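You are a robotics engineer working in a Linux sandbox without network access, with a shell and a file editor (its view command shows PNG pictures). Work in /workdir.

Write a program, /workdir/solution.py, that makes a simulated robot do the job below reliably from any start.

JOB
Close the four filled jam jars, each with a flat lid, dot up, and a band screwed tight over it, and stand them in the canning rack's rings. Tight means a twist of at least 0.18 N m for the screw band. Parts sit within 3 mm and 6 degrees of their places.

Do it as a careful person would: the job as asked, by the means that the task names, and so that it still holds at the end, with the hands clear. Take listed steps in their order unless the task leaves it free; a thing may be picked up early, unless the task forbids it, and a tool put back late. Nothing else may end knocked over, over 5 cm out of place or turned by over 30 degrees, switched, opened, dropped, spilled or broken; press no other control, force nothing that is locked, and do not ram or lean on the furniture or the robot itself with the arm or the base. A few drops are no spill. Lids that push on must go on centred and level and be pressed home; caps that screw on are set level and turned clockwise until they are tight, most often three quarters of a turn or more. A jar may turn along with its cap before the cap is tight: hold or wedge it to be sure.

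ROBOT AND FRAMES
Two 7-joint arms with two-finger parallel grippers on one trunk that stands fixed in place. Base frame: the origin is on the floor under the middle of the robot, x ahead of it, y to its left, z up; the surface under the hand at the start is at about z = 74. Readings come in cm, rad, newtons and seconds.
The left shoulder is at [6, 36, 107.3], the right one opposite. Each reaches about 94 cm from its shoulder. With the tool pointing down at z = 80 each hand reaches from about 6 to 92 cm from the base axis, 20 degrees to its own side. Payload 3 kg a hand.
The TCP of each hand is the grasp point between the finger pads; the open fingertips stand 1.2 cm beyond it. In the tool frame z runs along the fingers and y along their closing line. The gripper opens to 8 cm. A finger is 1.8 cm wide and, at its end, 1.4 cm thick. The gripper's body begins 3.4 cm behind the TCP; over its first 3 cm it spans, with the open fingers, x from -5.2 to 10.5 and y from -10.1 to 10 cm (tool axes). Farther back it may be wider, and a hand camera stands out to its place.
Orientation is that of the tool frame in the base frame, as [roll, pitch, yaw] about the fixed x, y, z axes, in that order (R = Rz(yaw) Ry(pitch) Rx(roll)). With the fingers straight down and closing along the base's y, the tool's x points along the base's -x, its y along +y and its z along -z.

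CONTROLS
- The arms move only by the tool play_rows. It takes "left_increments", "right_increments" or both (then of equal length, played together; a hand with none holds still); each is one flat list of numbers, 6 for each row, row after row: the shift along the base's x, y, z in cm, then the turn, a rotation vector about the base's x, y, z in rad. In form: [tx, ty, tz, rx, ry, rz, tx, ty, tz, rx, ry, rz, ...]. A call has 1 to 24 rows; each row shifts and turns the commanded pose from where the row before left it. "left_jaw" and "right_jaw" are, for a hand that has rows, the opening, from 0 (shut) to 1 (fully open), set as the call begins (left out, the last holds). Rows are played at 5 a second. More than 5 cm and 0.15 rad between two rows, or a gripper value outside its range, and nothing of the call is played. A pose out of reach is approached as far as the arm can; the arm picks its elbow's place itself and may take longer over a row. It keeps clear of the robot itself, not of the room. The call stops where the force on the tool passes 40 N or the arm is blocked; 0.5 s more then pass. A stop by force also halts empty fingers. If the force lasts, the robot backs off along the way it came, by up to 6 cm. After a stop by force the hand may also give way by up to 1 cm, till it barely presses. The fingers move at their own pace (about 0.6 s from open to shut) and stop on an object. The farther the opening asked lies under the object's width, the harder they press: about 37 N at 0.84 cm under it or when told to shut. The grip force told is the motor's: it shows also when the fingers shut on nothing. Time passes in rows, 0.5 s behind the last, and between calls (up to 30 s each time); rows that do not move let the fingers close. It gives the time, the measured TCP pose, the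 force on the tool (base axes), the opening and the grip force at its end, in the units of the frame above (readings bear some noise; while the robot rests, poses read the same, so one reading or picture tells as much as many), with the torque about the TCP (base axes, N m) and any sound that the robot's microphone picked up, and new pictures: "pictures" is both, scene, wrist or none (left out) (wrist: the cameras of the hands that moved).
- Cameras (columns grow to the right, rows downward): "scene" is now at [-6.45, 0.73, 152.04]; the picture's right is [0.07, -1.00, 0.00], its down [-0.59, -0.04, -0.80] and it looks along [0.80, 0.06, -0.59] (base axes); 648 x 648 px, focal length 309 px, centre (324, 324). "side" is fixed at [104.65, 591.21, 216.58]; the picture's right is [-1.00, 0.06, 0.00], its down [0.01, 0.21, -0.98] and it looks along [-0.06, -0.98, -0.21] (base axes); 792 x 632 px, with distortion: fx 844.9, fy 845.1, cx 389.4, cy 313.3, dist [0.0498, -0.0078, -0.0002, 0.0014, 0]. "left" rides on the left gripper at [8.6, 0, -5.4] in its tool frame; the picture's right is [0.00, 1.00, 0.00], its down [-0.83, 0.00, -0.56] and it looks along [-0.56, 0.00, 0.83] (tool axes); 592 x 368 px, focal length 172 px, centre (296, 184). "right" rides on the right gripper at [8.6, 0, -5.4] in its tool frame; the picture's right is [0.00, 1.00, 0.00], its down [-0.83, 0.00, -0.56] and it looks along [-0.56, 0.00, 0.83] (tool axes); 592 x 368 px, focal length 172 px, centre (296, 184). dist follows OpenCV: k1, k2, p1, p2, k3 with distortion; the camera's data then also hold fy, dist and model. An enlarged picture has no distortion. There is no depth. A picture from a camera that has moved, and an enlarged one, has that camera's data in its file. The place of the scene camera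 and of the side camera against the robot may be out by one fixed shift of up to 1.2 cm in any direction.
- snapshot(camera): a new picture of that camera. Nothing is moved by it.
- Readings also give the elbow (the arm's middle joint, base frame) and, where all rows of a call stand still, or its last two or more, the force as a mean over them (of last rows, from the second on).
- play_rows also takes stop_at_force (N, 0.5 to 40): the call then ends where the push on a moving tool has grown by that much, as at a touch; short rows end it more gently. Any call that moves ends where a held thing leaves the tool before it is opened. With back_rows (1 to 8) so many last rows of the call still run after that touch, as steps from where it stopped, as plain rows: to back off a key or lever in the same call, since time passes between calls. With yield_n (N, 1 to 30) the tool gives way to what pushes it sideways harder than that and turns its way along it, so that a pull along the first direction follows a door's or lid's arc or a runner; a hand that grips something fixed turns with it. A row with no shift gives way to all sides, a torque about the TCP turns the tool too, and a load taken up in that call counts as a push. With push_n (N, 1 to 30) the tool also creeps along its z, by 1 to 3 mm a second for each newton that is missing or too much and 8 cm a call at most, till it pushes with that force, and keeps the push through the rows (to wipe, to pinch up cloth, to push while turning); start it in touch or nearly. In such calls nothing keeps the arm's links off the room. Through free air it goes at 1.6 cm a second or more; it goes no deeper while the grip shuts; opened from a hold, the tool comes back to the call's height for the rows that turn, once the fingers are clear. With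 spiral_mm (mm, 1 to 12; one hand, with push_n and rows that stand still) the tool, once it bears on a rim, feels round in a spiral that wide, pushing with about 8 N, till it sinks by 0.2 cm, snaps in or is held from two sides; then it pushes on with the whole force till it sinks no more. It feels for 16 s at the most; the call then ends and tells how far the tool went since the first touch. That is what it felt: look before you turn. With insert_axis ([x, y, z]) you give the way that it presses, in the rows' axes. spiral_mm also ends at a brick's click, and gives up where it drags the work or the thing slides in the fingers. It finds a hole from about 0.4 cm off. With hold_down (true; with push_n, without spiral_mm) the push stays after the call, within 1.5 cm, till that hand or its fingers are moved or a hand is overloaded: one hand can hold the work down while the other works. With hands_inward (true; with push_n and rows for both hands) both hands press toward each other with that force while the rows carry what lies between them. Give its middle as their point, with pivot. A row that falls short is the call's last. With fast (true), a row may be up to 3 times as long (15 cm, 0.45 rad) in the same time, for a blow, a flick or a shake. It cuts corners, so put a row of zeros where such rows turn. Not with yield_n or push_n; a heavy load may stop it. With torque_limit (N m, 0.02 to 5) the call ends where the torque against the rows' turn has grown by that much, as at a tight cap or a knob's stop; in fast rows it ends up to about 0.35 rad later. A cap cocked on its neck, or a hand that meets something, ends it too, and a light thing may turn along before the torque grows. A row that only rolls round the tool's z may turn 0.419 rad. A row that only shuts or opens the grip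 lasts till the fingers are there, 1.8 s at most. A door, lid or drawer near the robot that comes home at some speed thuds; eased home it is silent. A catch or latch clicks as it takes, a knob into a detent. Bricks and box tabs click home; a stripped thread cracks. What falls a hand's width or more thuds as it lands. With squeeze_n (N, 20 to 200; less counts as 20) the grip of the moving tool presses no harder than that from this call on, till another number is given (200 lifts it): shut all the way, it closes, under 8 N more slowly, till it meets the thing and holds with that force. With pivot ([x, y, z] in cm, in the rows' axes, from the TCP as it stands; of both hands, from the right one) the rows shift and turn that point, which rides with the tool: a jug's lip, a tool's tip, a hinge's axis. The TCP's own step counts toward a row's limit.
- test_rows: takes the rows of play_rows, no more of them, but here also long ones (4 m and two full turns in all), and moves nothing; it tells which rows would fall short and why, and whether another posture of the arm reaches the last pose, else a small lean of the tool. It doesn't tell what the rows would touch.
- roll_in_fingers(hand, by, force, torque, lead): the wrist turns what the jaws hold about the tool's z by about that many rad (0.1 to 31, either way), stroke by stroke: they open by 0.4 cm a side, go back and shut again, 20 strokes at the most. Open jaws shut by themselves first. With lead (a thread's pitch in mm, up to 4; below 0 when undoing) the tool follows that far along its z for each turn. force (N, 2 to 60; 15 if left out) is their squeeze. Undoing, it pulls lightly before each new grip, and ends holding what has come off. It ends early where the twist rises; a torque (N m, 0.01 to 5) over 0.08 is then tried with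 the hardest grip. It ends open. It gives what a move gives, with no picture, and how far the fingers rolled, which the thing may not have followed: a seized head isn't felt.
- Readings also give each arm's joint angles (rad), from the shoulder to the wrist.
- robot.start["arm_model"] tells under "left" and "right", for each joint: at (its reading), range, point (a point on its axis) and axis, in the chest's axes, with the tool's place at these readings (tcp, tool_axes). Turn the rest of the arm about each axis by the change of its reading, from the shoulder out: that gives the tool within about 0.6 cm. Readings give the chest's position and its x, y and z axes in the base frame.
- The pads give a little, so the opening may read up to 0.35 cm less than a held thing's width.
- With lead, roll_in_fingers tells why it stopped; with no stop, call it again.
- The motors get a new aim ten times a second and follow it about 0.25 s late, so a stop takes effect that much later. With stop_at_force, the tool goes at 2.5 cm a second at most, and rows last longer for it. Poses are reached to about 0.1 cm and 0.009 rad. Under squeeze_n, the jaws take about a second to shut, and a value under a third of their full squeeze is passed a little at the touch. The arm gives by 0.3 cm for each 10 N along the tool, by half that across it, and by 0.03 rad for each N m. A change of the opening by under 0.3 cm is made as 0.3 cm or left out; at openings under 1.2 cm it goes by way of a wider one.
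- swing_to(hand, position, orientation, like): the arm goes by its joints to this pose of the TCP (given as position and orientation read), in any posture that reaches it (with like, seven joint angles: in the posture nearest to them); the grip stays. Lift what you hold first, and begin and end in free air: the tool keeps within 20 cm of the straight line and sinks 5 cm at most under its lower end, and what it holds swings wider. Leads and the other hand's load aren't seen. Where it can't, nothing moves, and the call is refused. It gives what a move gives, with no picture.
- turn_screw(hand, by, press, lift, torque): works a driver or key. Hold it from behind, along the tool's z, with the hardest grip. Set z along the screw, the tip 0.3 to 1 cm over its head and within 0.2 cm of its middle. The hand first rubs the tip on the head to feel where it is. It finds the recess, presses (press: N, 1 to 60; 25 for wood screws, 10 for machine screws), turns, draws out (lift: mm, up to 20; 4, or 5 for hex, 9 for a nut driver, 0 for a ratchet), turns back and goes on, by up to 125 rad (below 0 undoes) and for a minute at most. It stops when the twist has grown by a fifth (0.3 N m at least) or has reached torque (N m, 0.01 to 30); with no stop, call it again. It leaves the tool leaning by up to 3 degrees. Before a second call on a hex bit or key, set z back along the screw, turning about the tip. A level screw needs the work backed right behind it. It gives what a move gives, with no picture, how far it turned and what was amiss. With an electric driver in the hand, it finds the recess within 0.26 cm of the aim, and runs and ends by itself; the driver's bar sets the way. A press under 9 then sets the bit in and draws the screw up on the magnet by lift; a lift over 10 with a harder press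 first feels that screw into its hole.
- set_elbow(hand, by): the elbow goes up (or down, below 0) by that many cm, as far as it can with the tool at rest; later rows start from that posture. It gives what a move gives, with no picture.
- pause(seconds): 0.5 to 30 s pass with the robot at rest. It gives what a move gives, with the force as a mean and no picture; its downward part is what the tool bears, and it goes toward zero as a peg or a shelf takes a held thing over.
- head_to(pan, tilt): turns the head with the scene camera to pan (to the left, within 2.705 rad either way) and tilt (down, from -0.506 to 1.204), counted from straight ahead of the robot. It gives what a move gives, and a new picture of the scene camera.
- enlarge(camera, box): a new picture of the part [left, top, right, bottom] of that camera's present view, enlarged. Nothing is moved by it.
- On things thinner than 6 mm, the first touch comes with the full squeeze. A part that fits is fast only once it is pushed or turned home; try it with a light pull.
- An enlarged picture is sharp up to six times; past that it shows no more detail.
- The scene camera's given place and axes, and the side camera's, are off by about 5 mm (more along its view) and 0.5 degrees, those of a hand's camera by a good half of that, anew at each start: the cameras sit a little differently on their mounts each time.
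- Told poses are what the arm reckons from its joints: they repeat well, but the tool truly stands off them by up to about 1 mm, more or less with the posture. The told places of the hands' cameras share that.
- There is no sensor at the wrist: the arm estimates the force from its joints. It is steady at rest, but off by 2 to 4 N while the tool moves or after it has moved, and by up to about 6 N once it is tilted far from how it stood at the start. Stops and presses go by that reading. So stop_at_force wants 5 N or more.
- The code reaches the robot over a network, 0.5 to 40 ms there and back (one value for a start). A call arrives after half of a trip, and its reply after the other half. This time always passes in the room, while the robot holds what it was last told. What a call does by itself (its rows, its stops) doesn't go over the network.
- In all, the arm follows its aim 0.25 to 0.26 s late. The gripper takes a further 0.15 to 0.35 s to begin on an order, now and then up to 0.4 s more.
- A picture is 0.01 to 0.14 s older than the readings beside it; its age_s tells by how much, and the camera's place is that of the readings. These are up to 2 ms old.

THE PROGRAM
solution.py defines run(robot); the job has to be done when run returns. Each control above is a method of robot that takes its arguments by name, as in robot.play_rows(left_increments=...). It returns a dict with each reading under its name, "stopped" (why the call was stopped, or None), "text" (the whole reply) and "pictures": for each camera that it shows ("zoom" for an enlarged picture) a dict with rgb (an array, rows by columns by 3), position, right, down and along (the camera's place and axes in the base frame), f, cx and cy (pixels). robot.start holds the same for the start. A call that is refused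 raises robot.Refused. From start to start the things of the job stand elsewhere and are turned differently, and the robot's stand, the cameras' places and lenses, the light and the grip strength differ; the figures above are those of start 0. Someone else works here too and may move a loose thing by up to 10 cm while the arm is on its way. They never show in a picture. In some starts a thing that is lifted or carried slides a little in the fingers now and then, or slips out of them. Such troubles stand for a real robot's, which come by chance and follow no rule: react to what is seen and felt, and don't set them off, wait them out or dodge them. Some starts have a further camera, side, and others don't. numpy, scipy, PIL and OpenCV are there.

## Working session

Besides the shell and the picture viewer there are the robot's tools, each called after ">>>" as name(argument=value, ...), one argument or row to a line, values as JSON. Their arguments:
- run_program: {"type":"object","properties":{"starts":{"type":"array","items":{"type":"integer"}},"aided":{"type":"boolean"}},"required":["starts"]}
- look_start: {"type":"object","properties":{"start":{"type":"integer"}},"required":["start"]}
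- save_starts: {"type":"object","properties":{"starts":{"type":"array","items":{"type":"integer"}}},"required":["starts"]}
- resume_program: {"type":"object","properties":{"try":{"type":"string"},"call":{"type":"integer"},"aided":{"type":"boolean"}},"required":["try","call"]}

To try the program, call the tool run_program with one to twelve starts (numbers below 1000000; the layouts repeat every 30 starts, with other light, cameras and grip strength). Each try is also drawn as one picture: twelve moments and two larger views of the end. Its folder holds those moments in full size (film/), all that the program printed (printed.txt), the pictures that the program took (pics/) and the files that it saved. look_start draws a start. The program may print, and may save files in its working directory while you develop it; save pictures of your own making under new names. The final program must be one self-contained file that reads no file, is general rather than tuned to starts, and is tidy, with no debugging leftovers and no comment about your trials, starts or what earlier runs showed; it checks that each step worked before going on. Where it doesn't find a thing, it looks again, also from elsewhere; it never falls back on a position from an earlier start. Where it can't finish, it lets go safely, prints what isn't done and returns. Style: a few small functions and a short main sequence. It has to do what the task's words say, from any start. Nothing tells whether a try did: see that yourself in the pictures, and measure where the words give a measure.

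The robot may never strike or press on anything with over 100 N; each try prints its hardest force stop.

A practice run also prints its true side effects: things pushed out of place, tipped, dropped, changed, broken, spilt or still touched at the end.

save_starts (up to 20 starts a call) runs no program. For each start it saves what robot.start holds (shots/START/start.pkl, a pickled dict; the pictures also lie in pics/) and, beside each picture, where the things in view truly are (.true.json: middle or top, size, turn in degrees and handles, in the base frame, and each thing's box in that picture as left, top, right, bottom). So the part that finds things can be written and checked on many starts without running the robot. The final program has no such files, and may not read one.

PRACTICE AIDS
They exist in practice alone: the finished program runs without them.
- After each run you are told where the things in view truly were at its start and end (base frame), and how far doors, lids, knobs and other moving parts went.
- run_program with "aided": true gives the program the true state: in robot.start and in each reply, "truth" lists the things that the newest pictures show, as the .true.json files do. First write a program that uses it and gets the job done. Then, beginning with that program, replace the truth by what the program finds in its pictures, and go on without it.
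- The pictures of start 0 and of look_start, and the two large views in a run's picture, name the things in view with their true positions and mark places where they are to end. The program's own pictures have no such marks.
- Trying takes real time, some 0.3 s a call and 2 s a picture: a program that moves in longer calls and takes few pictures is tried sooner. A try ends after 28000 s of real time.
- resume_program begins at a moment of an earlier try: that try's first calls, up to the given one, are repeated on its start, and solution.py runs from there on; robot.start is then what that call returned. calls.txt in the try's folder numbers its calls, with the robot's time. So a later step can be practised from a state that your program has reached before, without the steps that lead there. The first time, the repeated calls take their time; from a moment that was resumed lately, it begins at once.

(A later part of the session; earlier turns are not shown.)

>>> run_program(
  starts=[0],
  aided=true,
)

```text
start 0: the program ran to its end; ended at 9 s after 12 calls; force stops 0; side effects: none; picture: runs/004_start0/film.png
truly, at the start (base frame, cm): canning rack middle [74.8, 11.8, 77.2], turned -90.0 degrees; filled jam jar middle [73.9, 29.5, 78.2], turned -146.0 degrees; flat jar lid middle [81.5, -4.7, 76.7], turned -90.0 degrees; filled jam jar middle [84.0, 31.0, 78.2], turned -153.0 degrees; flat jar lid middle [81.5, -12.7, 76.7], turned -90.0 degrees; filled jam jar middle [59.7, 25.9, 78.2], turned -46.0 degrees; flat jar lid middle [73.5, -4.7, 76.7], turned -90.0 degrees; filled jam jar middle [69.7, 41.9, 78.2], turned 116.0 degrees; flat jar lid middle [73.5, -12.7, 76.7], turned -90.0 degrees; screw band middle [83.0, -21.3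, 75.5], turned -28.0 degrees; screw band middle [60.3, 8.3, 75.5], turned 166.0 degrees; screw band middle [59.0, -5.0, 75.5], turned 13.0 degrees; screw band middle [64.0, -23.5, 75.5], turned -118.0 degrees; lid stand middle [77.5, -8.7, 75.6], turned -90.0 degrees; canning board middle [72.6, 11.8, 74.4], turned -90.0 degrees
truly, at the end (base frame, cm): canning rack middle [74.8, 11.8, 77.2], turned -90.0 degrees; filled jam jar middle [73.9, 29.5, 78.2], turned -146.0 degrees; flat jar lid middle [81.5, -4.7, 76.7], turned -90.0 degrees; filled jam jar middle [84.0, 31.0, 78.2], turned -153.0 degrees; flat jar lid middle [81.5, -12.7, 76.7], turned -90.0 degrees; filled jam jar middle [59.7, 25.9, 78.2], turned -46.0 degrees; flat jar lid middle [73.5, -4.7, 76.7], turned -90.0 degrees; filled jam jar middle [69.7, 41.9, 78.2], turned 116.0 degrees; flat jar lid middle [73.5, -12.7, 76.7], turned -90.0 degrees; screw band middle [83.0, -21.3, 75.5], turned -28.0 degrees; screw band middle [60.3, 8.3, 75.5], turned 166.0 degrees; screw band middle [59.0, -5.0, 75.5], turned 13.0 degrees; screw band middle [64.0, -23.5, 75.5], turned -118.0 degrees; lid stand middle [77.5, -8.7, 75.6], turned -90.0 degrees; canning board middle [72.6, 11.8, 74.4], turned -90.0 degrees; canning leaflet middle [99.9, 15.0, 87.3], turned -92.0 degrees
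, 90.04]
left_orientation: [3.142, 0.0, 3.14]
left_contact_force: [-0.1, 0.1, 1.6]
left_ft_torque: [0.08, -0.15, -0.02]
left_width: 8.01
left_gripper_force: 0.0
left_joint angles: [0.021, 0.597, 0.087, 1.665, -0.063, 0.881, 0.131]
left_elbow: [30.59, 34.79, 128.8]
right_position: [56.73, -18.69, 104.14]
right_orientation: [3.141, 0.0, 3.141]
right_contact_force: [0.0, 0.9, 0.2]
right_ft_torque: [-0.12, -0.11, 0.1]
right_width: 8.01
right_gripper_force: 0.1
right_joint angles: [0.257, -0.003, 0.072, 2.152, 0.0, 0.993, 0.328]
right_elbow: [13.71, -33.4, 138.89]
left joints allow a turn about the tool's z of: [4.189, -2.443]
chest position: [0.02, -0.01, 107.29]
chest axes: [[1.0, 0.0, 0.0], [0.0, 1.0, 0.0001], [0.0, -0.0001, 1.0]]
head pan, tilt: [0.073, 0.637]
time: 6.7
left_position: [73.94, 29.51, 89.99]
left_orientation: [3.14, 0.0, 3.14]
left_contact_force: [-0.1, 0.8, 0.3]
left_ft_torque: [-0.1, -0.04, -0.04]
left_width: 8.01
left_gripper_force: 0.1
left_joint angles: [0.023, 0.599, 0.086, 1.665, -0.065, 0.881, 0.133]
left_elbow: [30.6, 34.7, 128.79]
right_position: [73.49, -12.67, 84.98]
right_orientation: [3.141, -0.002, 3.141]
right_contact_force: [1.8, -0.1, 0.7]
right_ft_torque: [0.08, 0.12, -0.06]
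right_width: 8.01
right_gripper_force: 0.1
right_joint angles: [0.286, 0.773, 0.058, 1.499, -0.052, 0.871, 0.361]
right_elbow: [32.71, -27.61, 124.2]
right joints allow a turn about the tool's z of: [2.094, -4.363]
chest position: [0.04, -0.0, 107.29]
chest axes: [[1.0, 0.0001, -0.0002], [-0.0001, 1.0, 0.0], [0.0002, 0.0, 1.0]]
head pan, tilt: [0.073, 0.637]
time: 8.8
left_position: [73.93, 29.5, 90.0]
left_orientation: [3.14, 0.0, 3.14]
left_contact_force: [-0.3, 1.2, 0.4]
left_ft_torque: [-0.12, -0.14, 0.0]
left_width: 8.01
left_gripper_force: 0.1
left_joint angles: [0.023, 0.599, 0.086, 1.663, -0.065, 0.881, 0.133]
left_elbow: [30.6, 34.7, 128.79]
right_position: [64.0, -23.49, 84.08]
right_orientation: [3.14, 0.002, 3.141]
right_contact_force: [1.3, 0.7, 0.9]
right_ft_torque: [0.01, 0.34, -0.03]
right_width: 8.01
right_gripper_force: 0.0
right_joint angles: [0.166, 0.476, 0.045, 2.058, -0.035, 0.606, 0.236]
right_elbow: [27.51, -32.0, 131.59]
right joints allow a turn about the tool's z of: [2.443, -4.538]
chest position: [0.03, 0.01, 107.29]
chest axes: [[1.0, 0.0, -0.0001], [0.0, 1.0, -0.0001], [0.0001, 0.0001, 1.0]]
head pan, tilt: [0.073, 0.637]
dict_keys(['stopped', 'text', '3.07 times; it has an f, cx and cy of its own', 'truth', 'pictures'])
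```

```bash
cd /workdir/runs/004_start0; ls -R . | head -80; head -c 6000 printed.txt; cat calls.txt
```

```text
.:
calls.txt
film
film.png
pics
printed.txt
solution.py

./film:
00_0s.png
01_0s.png
02_0s.png
03_7s.png
04_7s.png
05_7s.png
06_7s.png
07_7s.png
08_7s.png
09_9s.png
10_9s.png
11_9s.png

./pics:
000_left.json
000_left.png
000_right.json
000_right.png
000_scene.json
000_scene.png
000_side.json
000_side.png
001_zoom.json
001_zoom.png
002_zoom.json
002_zoom.png
003_zoom.json
003_zoom.png
004_left.json
004_left.png
005_zoom.json
005_zoom.png
006_zoom.json
006_zoom.png
007_left.json
007_left.png
008_zoom.json
008_zoom.png
009_right.json
009_right.png
011_zoom.json
011_zoom.png
012_right.json
012_right.png
013_zoom.json
013_zoom.png
[{'name': 'canning rack', 'centre': [74.8, 11.8, 77.2], 'size': [21.8, 19.6, 4.8], 'yaw': -90.0, 'tilt': 0, 'foot_top_z': [74.8, 79.6]}, {'name': 'filled jam jar', 'centre': [73.9, 29.5, 78.2], 'size': [5.4, 5.4, 6.8], 'yaw': -146.0, 'tilt': 0, 'foot_top_z': [74.8, 81.6]}, {'name': 'flat jar lid', 'centre': [81.5, -4.7, 76.7], 'size': [4.7, 4.7, 0.5], 'yaw': -90.0, 'tilt': 0, 'foot_top_z': [76.4, 76.9]}, {'name': 'filled jam jar', 'centre': [84.0, 31.0, 78.2], 'size': [5.4, 5.4, 6.8], 'yaw': -153.0, 'tilt': 0, 'foot_top_z': [74.8, 81.6]}, {'name': 'flat jar lid', 'centre': [81.5, -12.7, 76.7], 'size': [4.7, 4.7, 0.5], 'yaw': -90.0, 'tilt': 0, 'foot_top_z': [76.4, 76.9]}, {'name': 'filled jam jar', 'centre': [59.7, 25.9, 78.2], 'size': [5.4, 5.4, 6.8], 'yaw': -46.0, 'tilt': 0, 'foot_top_z': [74.8, 81.6]}, {'name': 'flat jar lid', 'centre': [73.5, -4.7, 76.7], 'size': [4.7, 4.7, 0.5], 'yaw': -90.0, 'tilt': 0, 'foot_top_z': [76.4, 76.9]}, {'name': 'filled jam jar', 'centre': [69.7, 41.9, 78.2], 'size': [5.4, 5.4, 6.8], 'yaw': 116.0, 'tilt':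 0, 'foot_top_z': [74.8, 81.6]}, {'name': 'flat jar lid', 'centre': [73.5, -12.7, 76.7], 'size': [4.7, 4.7, 0.5], 'yaw': -90.0, 'tilt': 0, 'foot_top_z': [76.4, 76.9]}, {'name': 'screw band', 'centre': [83.0, -21.3, 75.5], 'size': [5.4, 5.4, 1.4], 'yaw': -28.0, 'tilt': 0, 'foot_top_z': [74.8, 76.2]}, {'name': 'screw band', 'centre': [60.3, 8.3, 75.5], 'size': [5.4, 5.4, 1.4], 'yaw': 166.0, 'tilt': 0, 'foot_top_z': [74.8, 76.2]}, {'name': 'screw band', 'centre': [59.0, -5.0, 75.5], 'size': [5.4, 5.4, 1.4], 'yaw': 13.0, 'tilt': 17, 'foot_top_z': [73.8, 77.1]}, {'name': 'screw band', 'centre': [64.0, -23.5, 75.5], 'size': [5.4, 5.4, 1.4], 'yaw': -118.0, 'tilt': 0, 'foot_top_z': [74.8, 76.2]}, {'name': 'lid stand', 'centre': [77.5, -8.7, 75.6], 'size': [12.6, 12.6, 1.6], 'yaw': -90.0, 'tilt': 0, 'foot_top_z': [74.8, 76.4]}, {'name': 'canning board', 'centre': [72.6, 11.8, 74.4], 'size': [72.0, 26.5, 0.8], 'yaw': -90.0, 'tilt': 0, 'foot_top_z': [74.0, 74.8]}]
5.40 times; it has an f, cx and cy of its own
{'position': array([ -6.45,   0.73, 152.04]), 'right': array([ 0.0728, -0.9973,  0.    ]), 'down': array([-0.593 , -0.0433, -0.804 ]), 'along': array([ 0.8019,  0.0586, -0.5946]), 'f': 1666.3, 'cx': 426.6, 'cy': 480.6, 'age_s': 0.025} (648, 648, 3)
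time: 2.2
left_position: [74.85, 11.8, 92.04]
left_orientation: [3.138, -0.002, -3.142]
left_contact_force: [1.2, 0.3, 2.0]
left_ft_torque: [-0.07, 0.02, -0.07]
left_width: 8.01
left_gripper_force: 0.0
left_joint angles: [0.244, 0.728, 0.126, 1.389, -0.099, 1.033, 0.389]
left_elbow: [32.09, 28.4, 125.5]
right_position: [56.71, -18.68, 104.17]
right_orientation: [3.141, 0.0, 3.141]
right_contact_force: [0.0, 0.7, 1.0]
right_ft_torque: [-0.09, -0.05, 0.05]
right_width: 8.01
right_gripper_force: 0.1
right_joint angles: [0.257, -0.003, 0.072, 2.152, 0.0, 0.991, 0.328]
right_elbow: [13.71, -33.4, 138.89]
left joints allow a turn about the tool's z of: [4.363, -1.92]
chest position: [-0.0, 0.01, 107.29]
chest axes: [[1.0, -0.0001, 0.0002], [0.0001, 1.0, -0.0001], [-0.0002, 0.0001, 1.0]]
head pan, tilt: [0.073, 0.637]
{'position': array([66.2 , 11.81, 97.4 ]), 'right': array([0.0014, 1.    , 0.0032]), 'down': array([ 0.8275, -0.0029,  0.5614]), 'along': array([ 0.5614,  0.0018, -0.8275]), 'f': 315.5, 'cx': 296.0, 'cy': 228.2, 'age_s': 0.021} (368, 592, 3)
{'position': array([66.2 , 11.8 , 97.39]), 'right': array([0.0015, 1.    , 0.0032]), 'down': array([ 0.8276, -0.003 ,  0.5614]), 'along': array([ 0.5614,  0.0017, -0.8276]), 'f': 171.5, 'cx': 296.0, 'cy': 184.0, 'age_s': 0.031} (368, 592, 3)
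time: 4.4
left_position: [73.93, 29.48, 90.04]
left_orientation: [3.142, 0.0, 3.14]
left_contact_force: [-0.1, 0.1, 1.6]
left_ft_torque: [0.08, -0.15, -0.02]
left_width: 8.01
left_gripper_force: 0.0
left_joint angles: [0.021, 0.597, 0.087, 1.665, -0.063, 0.881, 0.131]
left_elbow: [30.59, 34.79, 128.8]
right_position: [56.73, -18.69, 104.14]
right_orientation: [3.141, 0.0, 3.141]
right_contact_force: [0.0, 0.9, 0.2]
right_ft_torque: [-0.12, -0.11, 0.1]
right_width: 8.01
right_gripper_force: 0.1
right_joint angles: [0.257, -0.003, 0.072, 2.152, 0.0, 0.993, 0.328]
right_elbow: [13.71, -33.4, 138.89]
left joints allow a turn about the tool's z of: [4.189, -2.443]
chest position: [0.02, -0.01, 107.29]
chest axes: [[1.0, 0.0, 0.0], [0.0, 1.0, 0.0001], [0.0, -0.0001, 1.0]]
head pan, tilt: [0.073, 0.637]
time: 6.7
left_position: [73.94, 29.51, 89.99]
left_orientation: [3.14, 0.0, 3.14]
left_contact_force: [-0.1, 0.8, 0.3]
left_ft_torque: [-0.1, -0.04, -0.04]
left_width: 8.01
left_gripper_force: 0.1
left_joint angles: [0.023, 0.599, 0.086, 1.665, -0.065, 0.881, 0.133]
left_elbow: [30.6, 34.7, 128.79]
right_position: [73.49, -12.67, 84.98]
right_orientation: [3.141, -0.002, 3.141]
right_contact_force: [1.8, -0.1, 0.7]
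right_ft_torque: [0.08, 0.12, -0.06]
right_width: 8.01
right_gripper_force: 0.1
right_joint angles: [0.286, 0.773, 0.058, 1.499, -0.052, 0.871, 0.361]
right_elbow: [32.71, -27.61, 124.2]
right joints allow a turn about the tool's z of: [2.094, -4.363]
chest position: [0.04, -0.0, 107.29]
chest axes: [[1.0, 0.0001, -0.0002], [-0.0001, 1.0, 0.0], [0.0002, 0.0, 1.0]]
head pan, tilt: [0.073, 0.637]
time: 8.8
left_position: [73.93, 29.5, 90.0]
left_orientation: [3.14, 0.0, 3.14]
left_contact_force: [-0.3, 1.2, 0.4]
left_ft_torque: [-0.12, -0.14, 0.0]
left_width: 8.01
left_gripper_force: 0.1
left_joint angles: [0.023, 0.599, 0.086, 1.663, -0.065, 0.881, 0.133]
left_elbow: [30.6, 34.7, 128.79]
right_position: [64.0, -23.49, 84.08]
right_orientation: [3.14, 0.002, 3.141]
right_contact_force: [1.3, 0.7, 0.9]
right_ft_torque: [0.01, 0.34, -0.03]
right_width: 8.01
right_gripper_force: 0.0
right_joint angles: [0.166, 0.476, 0.045, 2.058, -0.035, 0.606, 0.236]
right_elbow: [27.51, -32.0, 131.59]
right joints allow a turn about the tool's z of: [2.443, -4.538]
chest position: [0.03, 0.01, 107.29]
chest axes: [[1.0, 0.0, -0.0001], [0.0, 1.0, -0.01 0.1 s enlarge
2 0.1 s enlarge
3 0.1 s enlarge
4 2.2 s play_rows
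5 2.2 s enlarge
6 2.2 s enlarge
7 4.4 s play_rows
8 4.4 s enlarge
9 6.7 s play_rows
10 6.7 s enlarge
11 8.8 s play_rows
12 8.8 s enlarge
```

View /workdir/runs/004_start0/film.png

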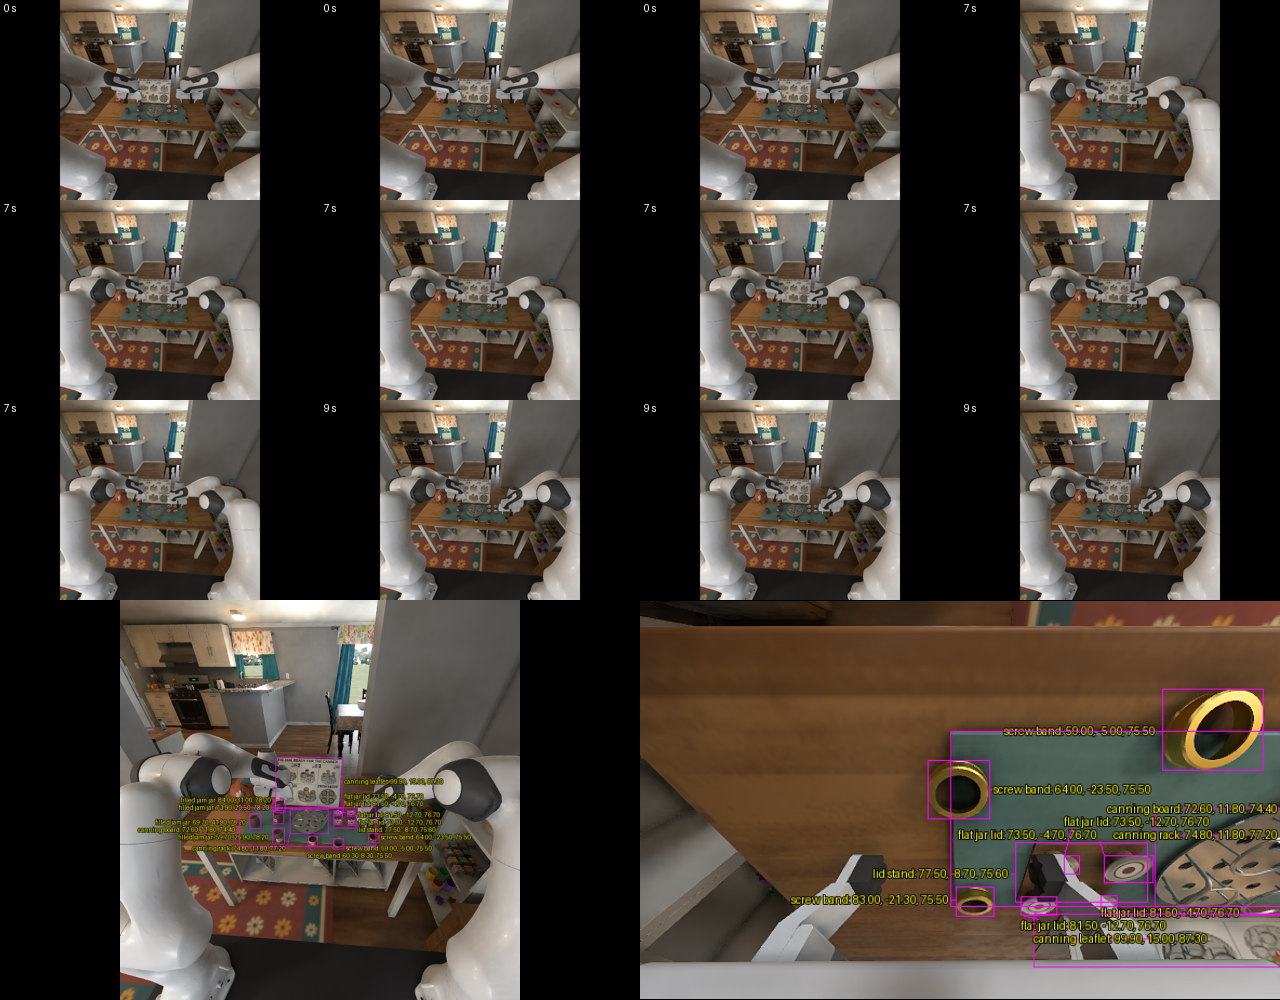

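```bash
cd /workdir/runs/004_start0/pics; python3 -c "
import cv2,numpy as np
r=lambda n:cv2.imread(n)
cv2.imwrite('/workdir/v/a.png',np.vstack([np.hstack([r('004_left.png'),r('005_zoom.png')]),np.hstack([r('007_left.png'),r('008_zoom.png')]),np.hstack([r('009_right.png'),r('011_zoom.png')]),np.hstack([r('012_right.png'),r('013_zoom.png')])]))
"
```

```text
(no output)
```

View /workdir/runs/004_start0/pics/001_zoom.png

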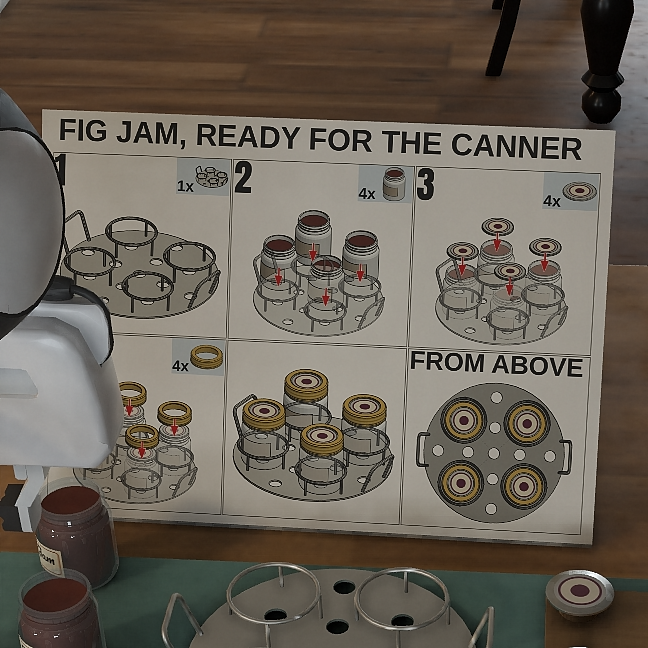

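View /workdir/v/a.png

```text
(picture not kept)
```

```bash
cd /workdir; mkdir -p exp; python3 -c "
import cv2,scipy,numpy;print(cv2.__version__,scipy.__version__,numpy.__version__)"; cat > exp/lib.py <<'E'
import numpy as np, cv2, pickle, json
from scipy.spatial.transform import Rotation as Rot
np.set_printoptions(precision=3,suppress=True,linewidth=200)
DOWN=np.diag([-1.,1,-1])
def rz(a): return Rot.from_rotvec([0,0,a]).as_matrix()
def ry(a): return Rot.from_rotvec([0,a,0]).as_matrix()
def ori(yaw=0,lean=0): # lean>0: camera side goes up
    return rz(np.radians(yaw))@DOWN@ry(np.radians(lean))
class W:
    def __init__(s,robot):
        s.r=robot; s.st=dict(robot.start); s.truth=robot.start.get('truth')
    def call(s,name,**k):
        r=getattr(s.r,name)(**k)
        s.st.update({a:b for a,b in r.items() if a!='pictures'}); s.last=r
        if r.get('truth'): s.truth=r['truth']
        if r.get('stopped'): print('  STOP',name,r['stopped'])
        return r
    def pos(s,h): return np.array(s.st[h+'_position'])
    def R(s,h): return Rot.from_euler('xyz',s.st[h+'_orientation']).as_matrix()
    def go(s,h,p=None,R=None,jaw=None,step=4,turn=0.14,n=None,tail=0,**k):
        d=np.zeros(3) if p is None else np.array(p,float)-s.pos(h)
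        w=np.zeros(3) if R is None else Rot.from_matrix(R@s.R(h).T).as_rotvec()
        return s.by(h,d,w,jaw,step,turn,n,tail,**k)
    def by(s,h,d,w=(0,0,0),jaw=None,step=4,turn=0.14,n=None,tail=0,**k):
        d=np.array(d,float);w=np.array(w,float)
        n=n or max(1,int(np.ceil(max(np.linalg.norm(d)/step,np.linalg.norm(w)/turn))))
        rows=[np.r_[d,w]/n]*n+[np.zeros(6)]*tail
        for i in range(0,len(rows),24):
            a={h+'_increments':[float(x) for x in np.ravel(rows[i:i+24])]}
            if jaw is not None: a[h+'_jaw']=jaw
            r=s.call('play_rows',**a,**k)
            if r['stopped']: break
        return r
    def show(s,h,tag=''):
        t=s.st
        print(tag,h,'t',t['time'],'p',t[h+'_position'],'o',t[h+'_orientation'],'F',t[h+'_contact_force'],'T',t[h+'_ft_torque'],'w',t[h+'_width'],'g',t[h+'_gripper_force'])
    def extra(s):
        keys=('time','left_','right_','chest','head pan')
        print('   |',' / '.join(l for l in s.last['text'].split('\n') if not l.startswith(keys)))
    def things(s,name): return [t for t in s.truth if name in t['name']]
    def near(s,p,r=6):
        print('   truth:','; '.join(f"{t['name']} {t['centre']} y{t['yaw']} t{t['tilt']} z{t['foot_top_z']}" for t in s.truth if np.linalg.norm(np.array(t['centre'][:2])-np.array(p[:2]))<r))
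    def zoom(s,cam,P,rad):
        if cam=='scene': c=s.r.start['pictures']['scene']
        else:
            R=s.R(cam); c=dict(position=s.pos(cam)+R@[8.6,0,-5.4],right=R@[0,1,0],down=R@[-.827,0,-.5624],along=R@[-.5624,0,.827],f=171.5,cx=296,cy=184)
        d=np.array(P)-c['position']; z=d@c['along']; u=c['cx']+c['f']*(d@c['right'])/z; v=c['cy']+c['f']*(d@c['down'])/z; h=c['f']*rad/z
        Wd,Hd=(648,648) if cam=='scene' else (592,368)
        box=[int(max(0,u-h)),int(max(0,v-h)),int(min(Wd,u+h)),int(min(Hd,v+h))]
        return s.call('enlarge',camera=cam,box=box)['pictures']['zoom']
E
cat > exp/e1.py <<'E'
def run(robot):
    w=W(robot); L,Rr='left','right'
    J=np.array([61.2,24.0]); S=np.array([64,14.])
    w.go(L,[*J,90],ori(0)); w.go(L,[*J,79],step=2.5); w.show(L,'at jar')
    w.by(L,[0,0,0],jaw=0,n=2,squeeze_n=30); w.show(L,'shut'); w.extra()
    w.by(L,[0,0,6],step=2); w.call('pause',seconds=1); w.show(L,'lifted')
    w.zoom(L,w.pos(L),6); w.near(J)
    w.go(L,[*S,82],step=2); w.go(L,[*S,78.5],step=0.5,stop_at_force=6); w.show(L,'down'); w.extra()
    w.by(L,[0,0,0],jaw=1,n=2); w.by(L,[0,0,12])
    # left camera looks at the jar from the side
    w.go(L,[62,32,91],ori(-90,0)); w.go(L,[63,30,89],ori(-90,-35)); w.show(L,'look')
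    w.zoom(L,[*S,78.5],5); w.near(S)
    P=np.array([74.2,-14.5])
    w.go(Rr,[*P,84],ori(0),jaw=6.0/8); w.go(Rr,[*P,77.45],step=2); w.go(Rr,[*P,77.45]); w.show(Rr,'at lid')
    w.by(Rr,[0,0,0],jaw=0,n=2,squeeze_n=20); w.show(Rr,'shut'); w.extra()
    w.by(Rr,[0,0,9],step=2); w.zoom(Rr,w.pos(Rr)-[0,0,.8],3.5); w.near(P)
    w.go(Rr,[*S,86],ori(0),step=3); w.go(Rr,[*S,85]); w.zoom(L,[*S,82.5],4); w.near(S)
    w.go(Rr,[*S,81.5],step=0.2,stop_at_force=5); w.show(Rr,'lid down'); w.extra(); w.zoom(L,[*S,82],4); w.near(S)
    w.by(Rr,[0,0,0],jaw=.8,n=2); w.by(Rr,[0,0,6]); w.zoom(L,[*S,81],4); w.near(S)
    B=np.array([64.7,-13.1])
    w.go(Rr,[*B,86],ori(90),jaw=.9); w.go(Rr,[*B,76.2],step=2); w.go(Rr,[*B,76.2]);w.show(Rr,'at band')
    w.by(Rr,[0,0,0],jaw=0,n=2,squeeze_n=25); w.show(Rr,'shut'); w.extra()
    w.by(Rr,[0,0,10],step=2); w.zoom(Rr,w.pos(Rr)-[0,0,.8],4); w.near(B)
    w.go(Rr,[*S,86],ori(90),step=3); w.go(Rr,[*S,85]); w.zoom(L,[*S,82.5],4); w.near(S)
    w.go(Rr,[*S,81],step=0.2,stop_at_force=6); w.show(Rr,'band down'); w.extra(); w.zoom(L,[*S,82],4); w.near(S)
    print(w.last['text'])
E
cat exp/lib.py exp/e1.py > solution.py
```

```text
4.12.0 1.16.1 2.3.5
```

>>> run_program(
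  starts=[26],
  aided=true,
)

```text
start 26: the program ran to its end; ended at 51 s after 38 calls; force stops 0; side effects: jam band1 is still touched; picture: runs/005_start26/film.png
truly, at the start (base frame, cm): canning rack middle [75.3, 2.0, 77.2], turned -90.0 degrees; filled jam jar middle [80.0, 19.0, 78.2], turned -120.0 degrees; flat jar lid middle [82.2, -14.5, 76.7], turned -90.0 degrees; filled jam jar middle [84.4, 28.7, 78.2], turned 152.0 degrees; flat jar lid middle [82.3, -22.5, 76.7], turned -90.0 degrees; filled jam jar middle [61.2, 24.0, 78.2], turned -134.0 degrees; flat jar lid middle [74.2, -14.5, 76.7], turned -90.0 degrees; filled jam jar middle [71.0, 32.7, 78.2], turned 173.0 degrees; flat jar lid middle [74.3, -22.5, 76.7], turned -90.0 degrees; screw band middle [78.9, -30.5, 75.5], turned -90.0 degrees; screw band middle [64.7, -13.1, 75.5], turned -90.0 degrees; screw band middle [61.4, -21.3, 75.5], turned -130.0 degrees; screw band middle [65.3, -30.8, 75.5], turned 67.0 degrees; lid stand middle [78.3, -18.5, 75.6], turned -90.0 degrees; canning board middle [73.1, 2.0, 74.4], turned -90.0 degrees
truly, at the end (base frame, cm): canning rack middle [75.3, 2.0, 77.2], turned -90.0 degrees; filled jam jar middle [80.0, 19.0, 78.2], turned -120.0 degrees; flat jar lid middle [82.2, -14.5, 76.7], turned -90.0 degrees; filled jam jar middle [84.4, 28.7, 78.2], turned 152.0 degrees; flat jar lid middle [82.3, -22.5, 76.7], turned -90.0 degrees; filled jam jar middle [63.9, 14.1, 78.2], turned -134.0 degrees; flat jar lid middle [64.0, 14.1, 81.6], turned -90.0 degrees; filled jam jar middle [71.0, 32.7, 78.2], turned 173.0 degrees; flat jar lid middle [74.3, -22.5, 76.7], turned -90.0 degrees; screw band middle [78.9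, -30.5, 75.5], turned -90.0 degrees; screw band middle [64.1, 14.1, 82.4], turned -89.0 degrees; screw band middle [61.4, -21.3, 75.5], turned -130.0 degrees; screw band middle [65.3, -30.8, 75.5], turned 67.0 degrees; canning board middle [73.1, 2.0, 74.4], turned -90.0 degrees; canning leaflet middle [99.8, 4.3, 87.3], turned -90.0 degrees; lid stand middle [78.3, -18.5, 75.6], turned -90.0 degrees
 [-0.9, -1.0, 1.0] T [0.07, -0.11, -0.1] w 4.61 g 17.9
   | right joints allow a turn about the tool's z of: [2.094, -4.363]
   truth: flat jar lid [74.2, -14.6, 85.7] y-90.0 t0 z[85.4, 85.9]; lid stand [78.3, -18.5, 75.6] y-90.0 t0 z[74.8, 76.4]
   truth: filled jam jar [63.9, 14.1, 78.2] y-133.0 t0 z[74.8, 81.6]; flat jar lid [64.0, 14.1, 84.3] y-90.0 t0 z[84.0, 84.6]
  STOP play_rows stopped in row 15 (right hand): the force on the tool changed by as much as was asked; the commanded pose now lies on the row's line, as far along as the tool got
lid down right t 33.1 p [64.08, 14.11, 82.75] o [3.14, 0.0, -3.14] F [1.2, -0.9, 0.8] T [0.23, 0.03, -0.08] w 4.61 g 16.9
   | right joints allow a turn about the tool's z of: [1.396, -4.712] / stopped in row 15 (right hand): the force on the tool changed by as much as was asked; the commanded pose now lies on the row's line, as far along as the tool got
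   truth: filled jam jar [63.9, 14.1, 78.2] y-134.0 t0 z[74.8, 81.6]; flat jar lid [64.1, 14.1, 82.0] y-90.0 t0 z[81.7, 82.2]
   truth: filled jam jar [63.9, 14.1, 78.2] y-134.0 t0 z[74.8, 81.6]; flat jar lid [63.9, 14.1, 81.6] y-90.0 t0 z[81.3, 81.8]
at band right t 40.6 p [64.64, -13.12, 76.14] o [-3.138, 0.003, -1.578] F [-0.9, -1.6, 0.9] T [0.21, -0.12, -0.01] w 7.2 g 0.0
shut right t 42.6 p [64.66, -13.12, 76.16] o [-3.138, 0.003, -1.578] F [-0.6, -1.6, 0.9] T [0.21, -0.09, -0.03] w 5.31 g 23.7
   | right joints allow a turn about the tool's z of: [3.84, -2.967]
   truth: screw band [64.7, -13.1, 85.5] y-90.0 t0 z[84.8, 86.2]
   truth: filled jam jar [63.9, 14.1, 78.2] y-134.0 t0 z[74.8, 81.6]; flat jar lid [63.9, 14.1, 81.6] y-90.0 t0 z[81.3, 81.8]; screw band [64.1, 14.1, 84.4] y-89.0 t0 z[83.7, 85.2]
  STOP play_rows stopped in row 14 (right hand): the force on the tool changed by as much as was asked; the commanded pose now lies on the row's line, as far along as the tool got
band down right t 50.7 p [64.04, 14.09, 83.05] o [3.14, -0.004, -1.564] F [0.0, 1.0, 0.5] T [-0.05, -0.11, -0.01] w 5.31 g 23.3
   | right joints allow a turn about the tool's z of: [3.142, -3.142] / stopped in row 14 (right hand): the force on the tool changed by as much as was asked; the commanded pose now lies on the row's line, as far along as the tool got
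   truth: filled jam jar [63.9, 14.1, 78.2] y-134.0 t0 z[74.8, 81.6]; flat jar lid [64.0, 14.1, 81.6] y-90.0 t0 z[81.3, 81.8]; screw band [64.1, 14.1, 82.4] y-89.0 t0 z[81.7, 83.2]
7.22 times; it has an f, cx and cy of its own
```

```bash
cd /workdir/runs/005_start26; head -20 printed.txt | cut -c1-260; tail -5 calls.txt; cat > /workdir/grid.py <<'E'
import sys,cv2,numpy as np
# grid.py out cols scale files...
out,cols,sc=sys.argv[1],int(sys.argv[2]),float(sys.argv[3])
ims=[]
for f in sys.argv[4:]:
    im=cv2.imread(f); im=cv2.resize(im,None,fx=sc,fy=sc,interpolation=cv2.INTER_AREA)
    cv2.putText(im,f.split('/')[-1][:-4],(3,14),0,0.45,(0,255,255),1); ims.append(im)
h=max(i.shape[0] for i in ims); w=max(i.shape[1] for i in ims)
G=np.zeros((h*((len(ims)+cols-1)//cols),w*cols,3),np.uint8)
for k,i in enumerate(ims): G[k//cols*h:k//cols*h+i.shape[0],k%cols*w:k%cols*w+i.shape[1]]=i
cv2.imwrite(out,G)
E
python3 /workdir/grid.py /workdir/v/a.png 3 0.8 pics/*zoom.png
```

```text
at jar left t 3.1 p [61.26, 23.99, 78.98] o [3.142, 0.001, 3.14] F [-1.0, 0.1, 0.5] T [-0.09, -0.17, -0.17] w 7.99 g 0.1
shut left t 5.0 p [61.26, 23.96, 78.96] o [-3.14, 0.001, 3.14] F [-1.1, -0.5, -0.2] T [0.01, -0.15, -0.15] w 5.4 g 27.6
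   | left joints allow a turn about the tool's z of: [4.538, -2.443]
lifted left t 7.7 p [61.24, 23.96, 84.97] o [3.142, 0.001, 3.14] F [-0.3, -0.1, -2.8] T [-0.08, -0.02, -0.02] w 5.4 g 28.2
   truth: filled jam jar [61.2, 24.1, 84.2] y-133.0 t0 z[80.8, 87.6]
  STOP play_rows stopped in row 7 (left hand): the force on the tool changed by as much as was asked; the commanded pose now lies on the row's line, as far along as the tool got
down left t 11.6 p [64.02, 13.99, 78.97] o [-3.14, 0.001, 3.14] F [-0.8, 1.2, -1.3] T [-0.11, -0.16, 0.03] w 5.4 g 27.8
   | left joints allow a turn about the tool's z of: [4.538, -2.269] / stopped in row 7 (left hand): the force on the tool changed by as much as was asked; the commanded pose now lies on the row's line, as far along as the tool got
look left t 18.7 p [62.99, 30.02, 89.04] o [-3.135, 0.608, 1.579] F [-0.4, 0.2, 0.9] T [0.0, -0.12, -0.14] w 7.99 g 0.0
   truth: filled jam jar [63.9, 14.1, 78.2] y-133.0 t0 z[74.8, 81.6]
at lid right t 22.9 p [74.23, -14.52, 77.43] o [-3.141, 0.0, -3.14] F [-0.7, -0.9, 1.0] T [0.06, -0.1, -0.12] w 5.99 g 0.1
shut right t 24.6 p [74.23, -14.51, 77.43] o [3.14, 0.0, -3.14] F [-0.9, -1.0, 1.0] T [0.07, -0.11, -0.1] w 4.61 g 17.9
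   | right joints allow a turn about the tool's z of: [2.094, -4.363]
   truth: flat jar lid [74.2, -14.6, 85.7] y-90.0 t0 z[85.4, 85.9]; lid stand [78.3, -18.5, 75.6] y-90.0 t0 z[74.8, 76.4]
   truth: filled jam jar [63.9, 14.1, 78.2] y-133.0 t0 z[74.8, 81.6]; flat jar lid [64.0, 14.1, 84.3] y-90.0 t0 z[84.0, 84.6]
  STOP play_rows stopped in row 15 (right hand): the force on the tool changed by as much as was asked; the commanded pose now lies on the row's line, as far along as the tool got
lid down right t 33.1 p [64.08, 14.11, 82.75] o [3.14, 0.0, -3.14] F [1.2, -0.9, 0.8] T [0.23, 0.03, -0.08] w 4.61 g 16.9
   | right joints allow a turn about the tool's z of: [1.396, -4.712] / stopped in row 15 (right hand): the force on the tool changed by as much as was asked; the commanded pose now lies on the row's line, as far along as the tool got
   truth: filled jam jar [63.9, 14.1, 78.2] y-134.0 t0 z[74.8, 81.6]; flat jar lid [64.1, 14.1, 82.0] y-90.0 t0 z[81.7, 82.2]
   truth: filled jam jar [63.9, 14.1, 78.2] y-134.0 t0 z[74.8, 81.6]; flat jar lid [63.9, 14.1, 81.6] y-90.0 t0 z[81.3, 81.8]
34 46.6 s play_rows
35 47.4 s play_rows
36 47.4 s enlarge
37 50.7 s play_rows
38 50.7 s enlarge
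```

View /workdir/v/a.png

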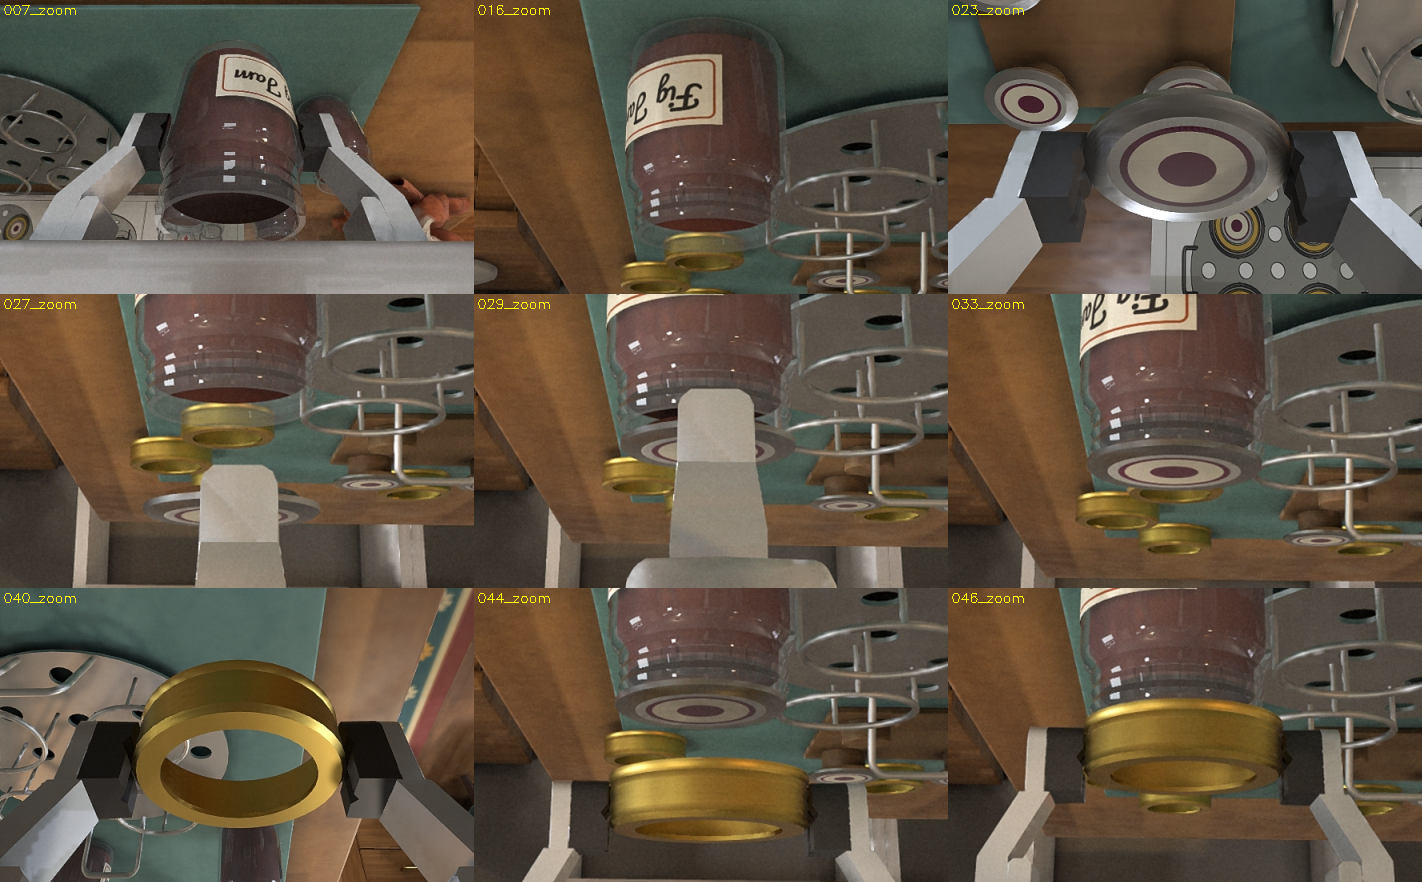

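```bash
cd /workdir; cat > exp/e2.py <<'E'
def run(robot):
    w=W(robot); L,Rr='left','right'; S=np.array([64,14.])
    w.by(Rr,[0,0,0],n=2,push_n=10,spiral_mm=3); w.show(Rr,'spiral'); w.extra(); w.zoom(L,[*S,81],4); w.near(S)
    for i in range(7):
        w.by(Rr,[0,0,0],[0,0,-0.4],n=2,push_n=10,torque_limit=0.25); w.show(Rr,'turn'); w.extra(); w.call('snapshot',camera='left'); w.near(S)
    w.zoom(L,[*S,81],4)
E
cat exp/lib.py exp/e2.py > solution.py
```

```text
(no output)
```

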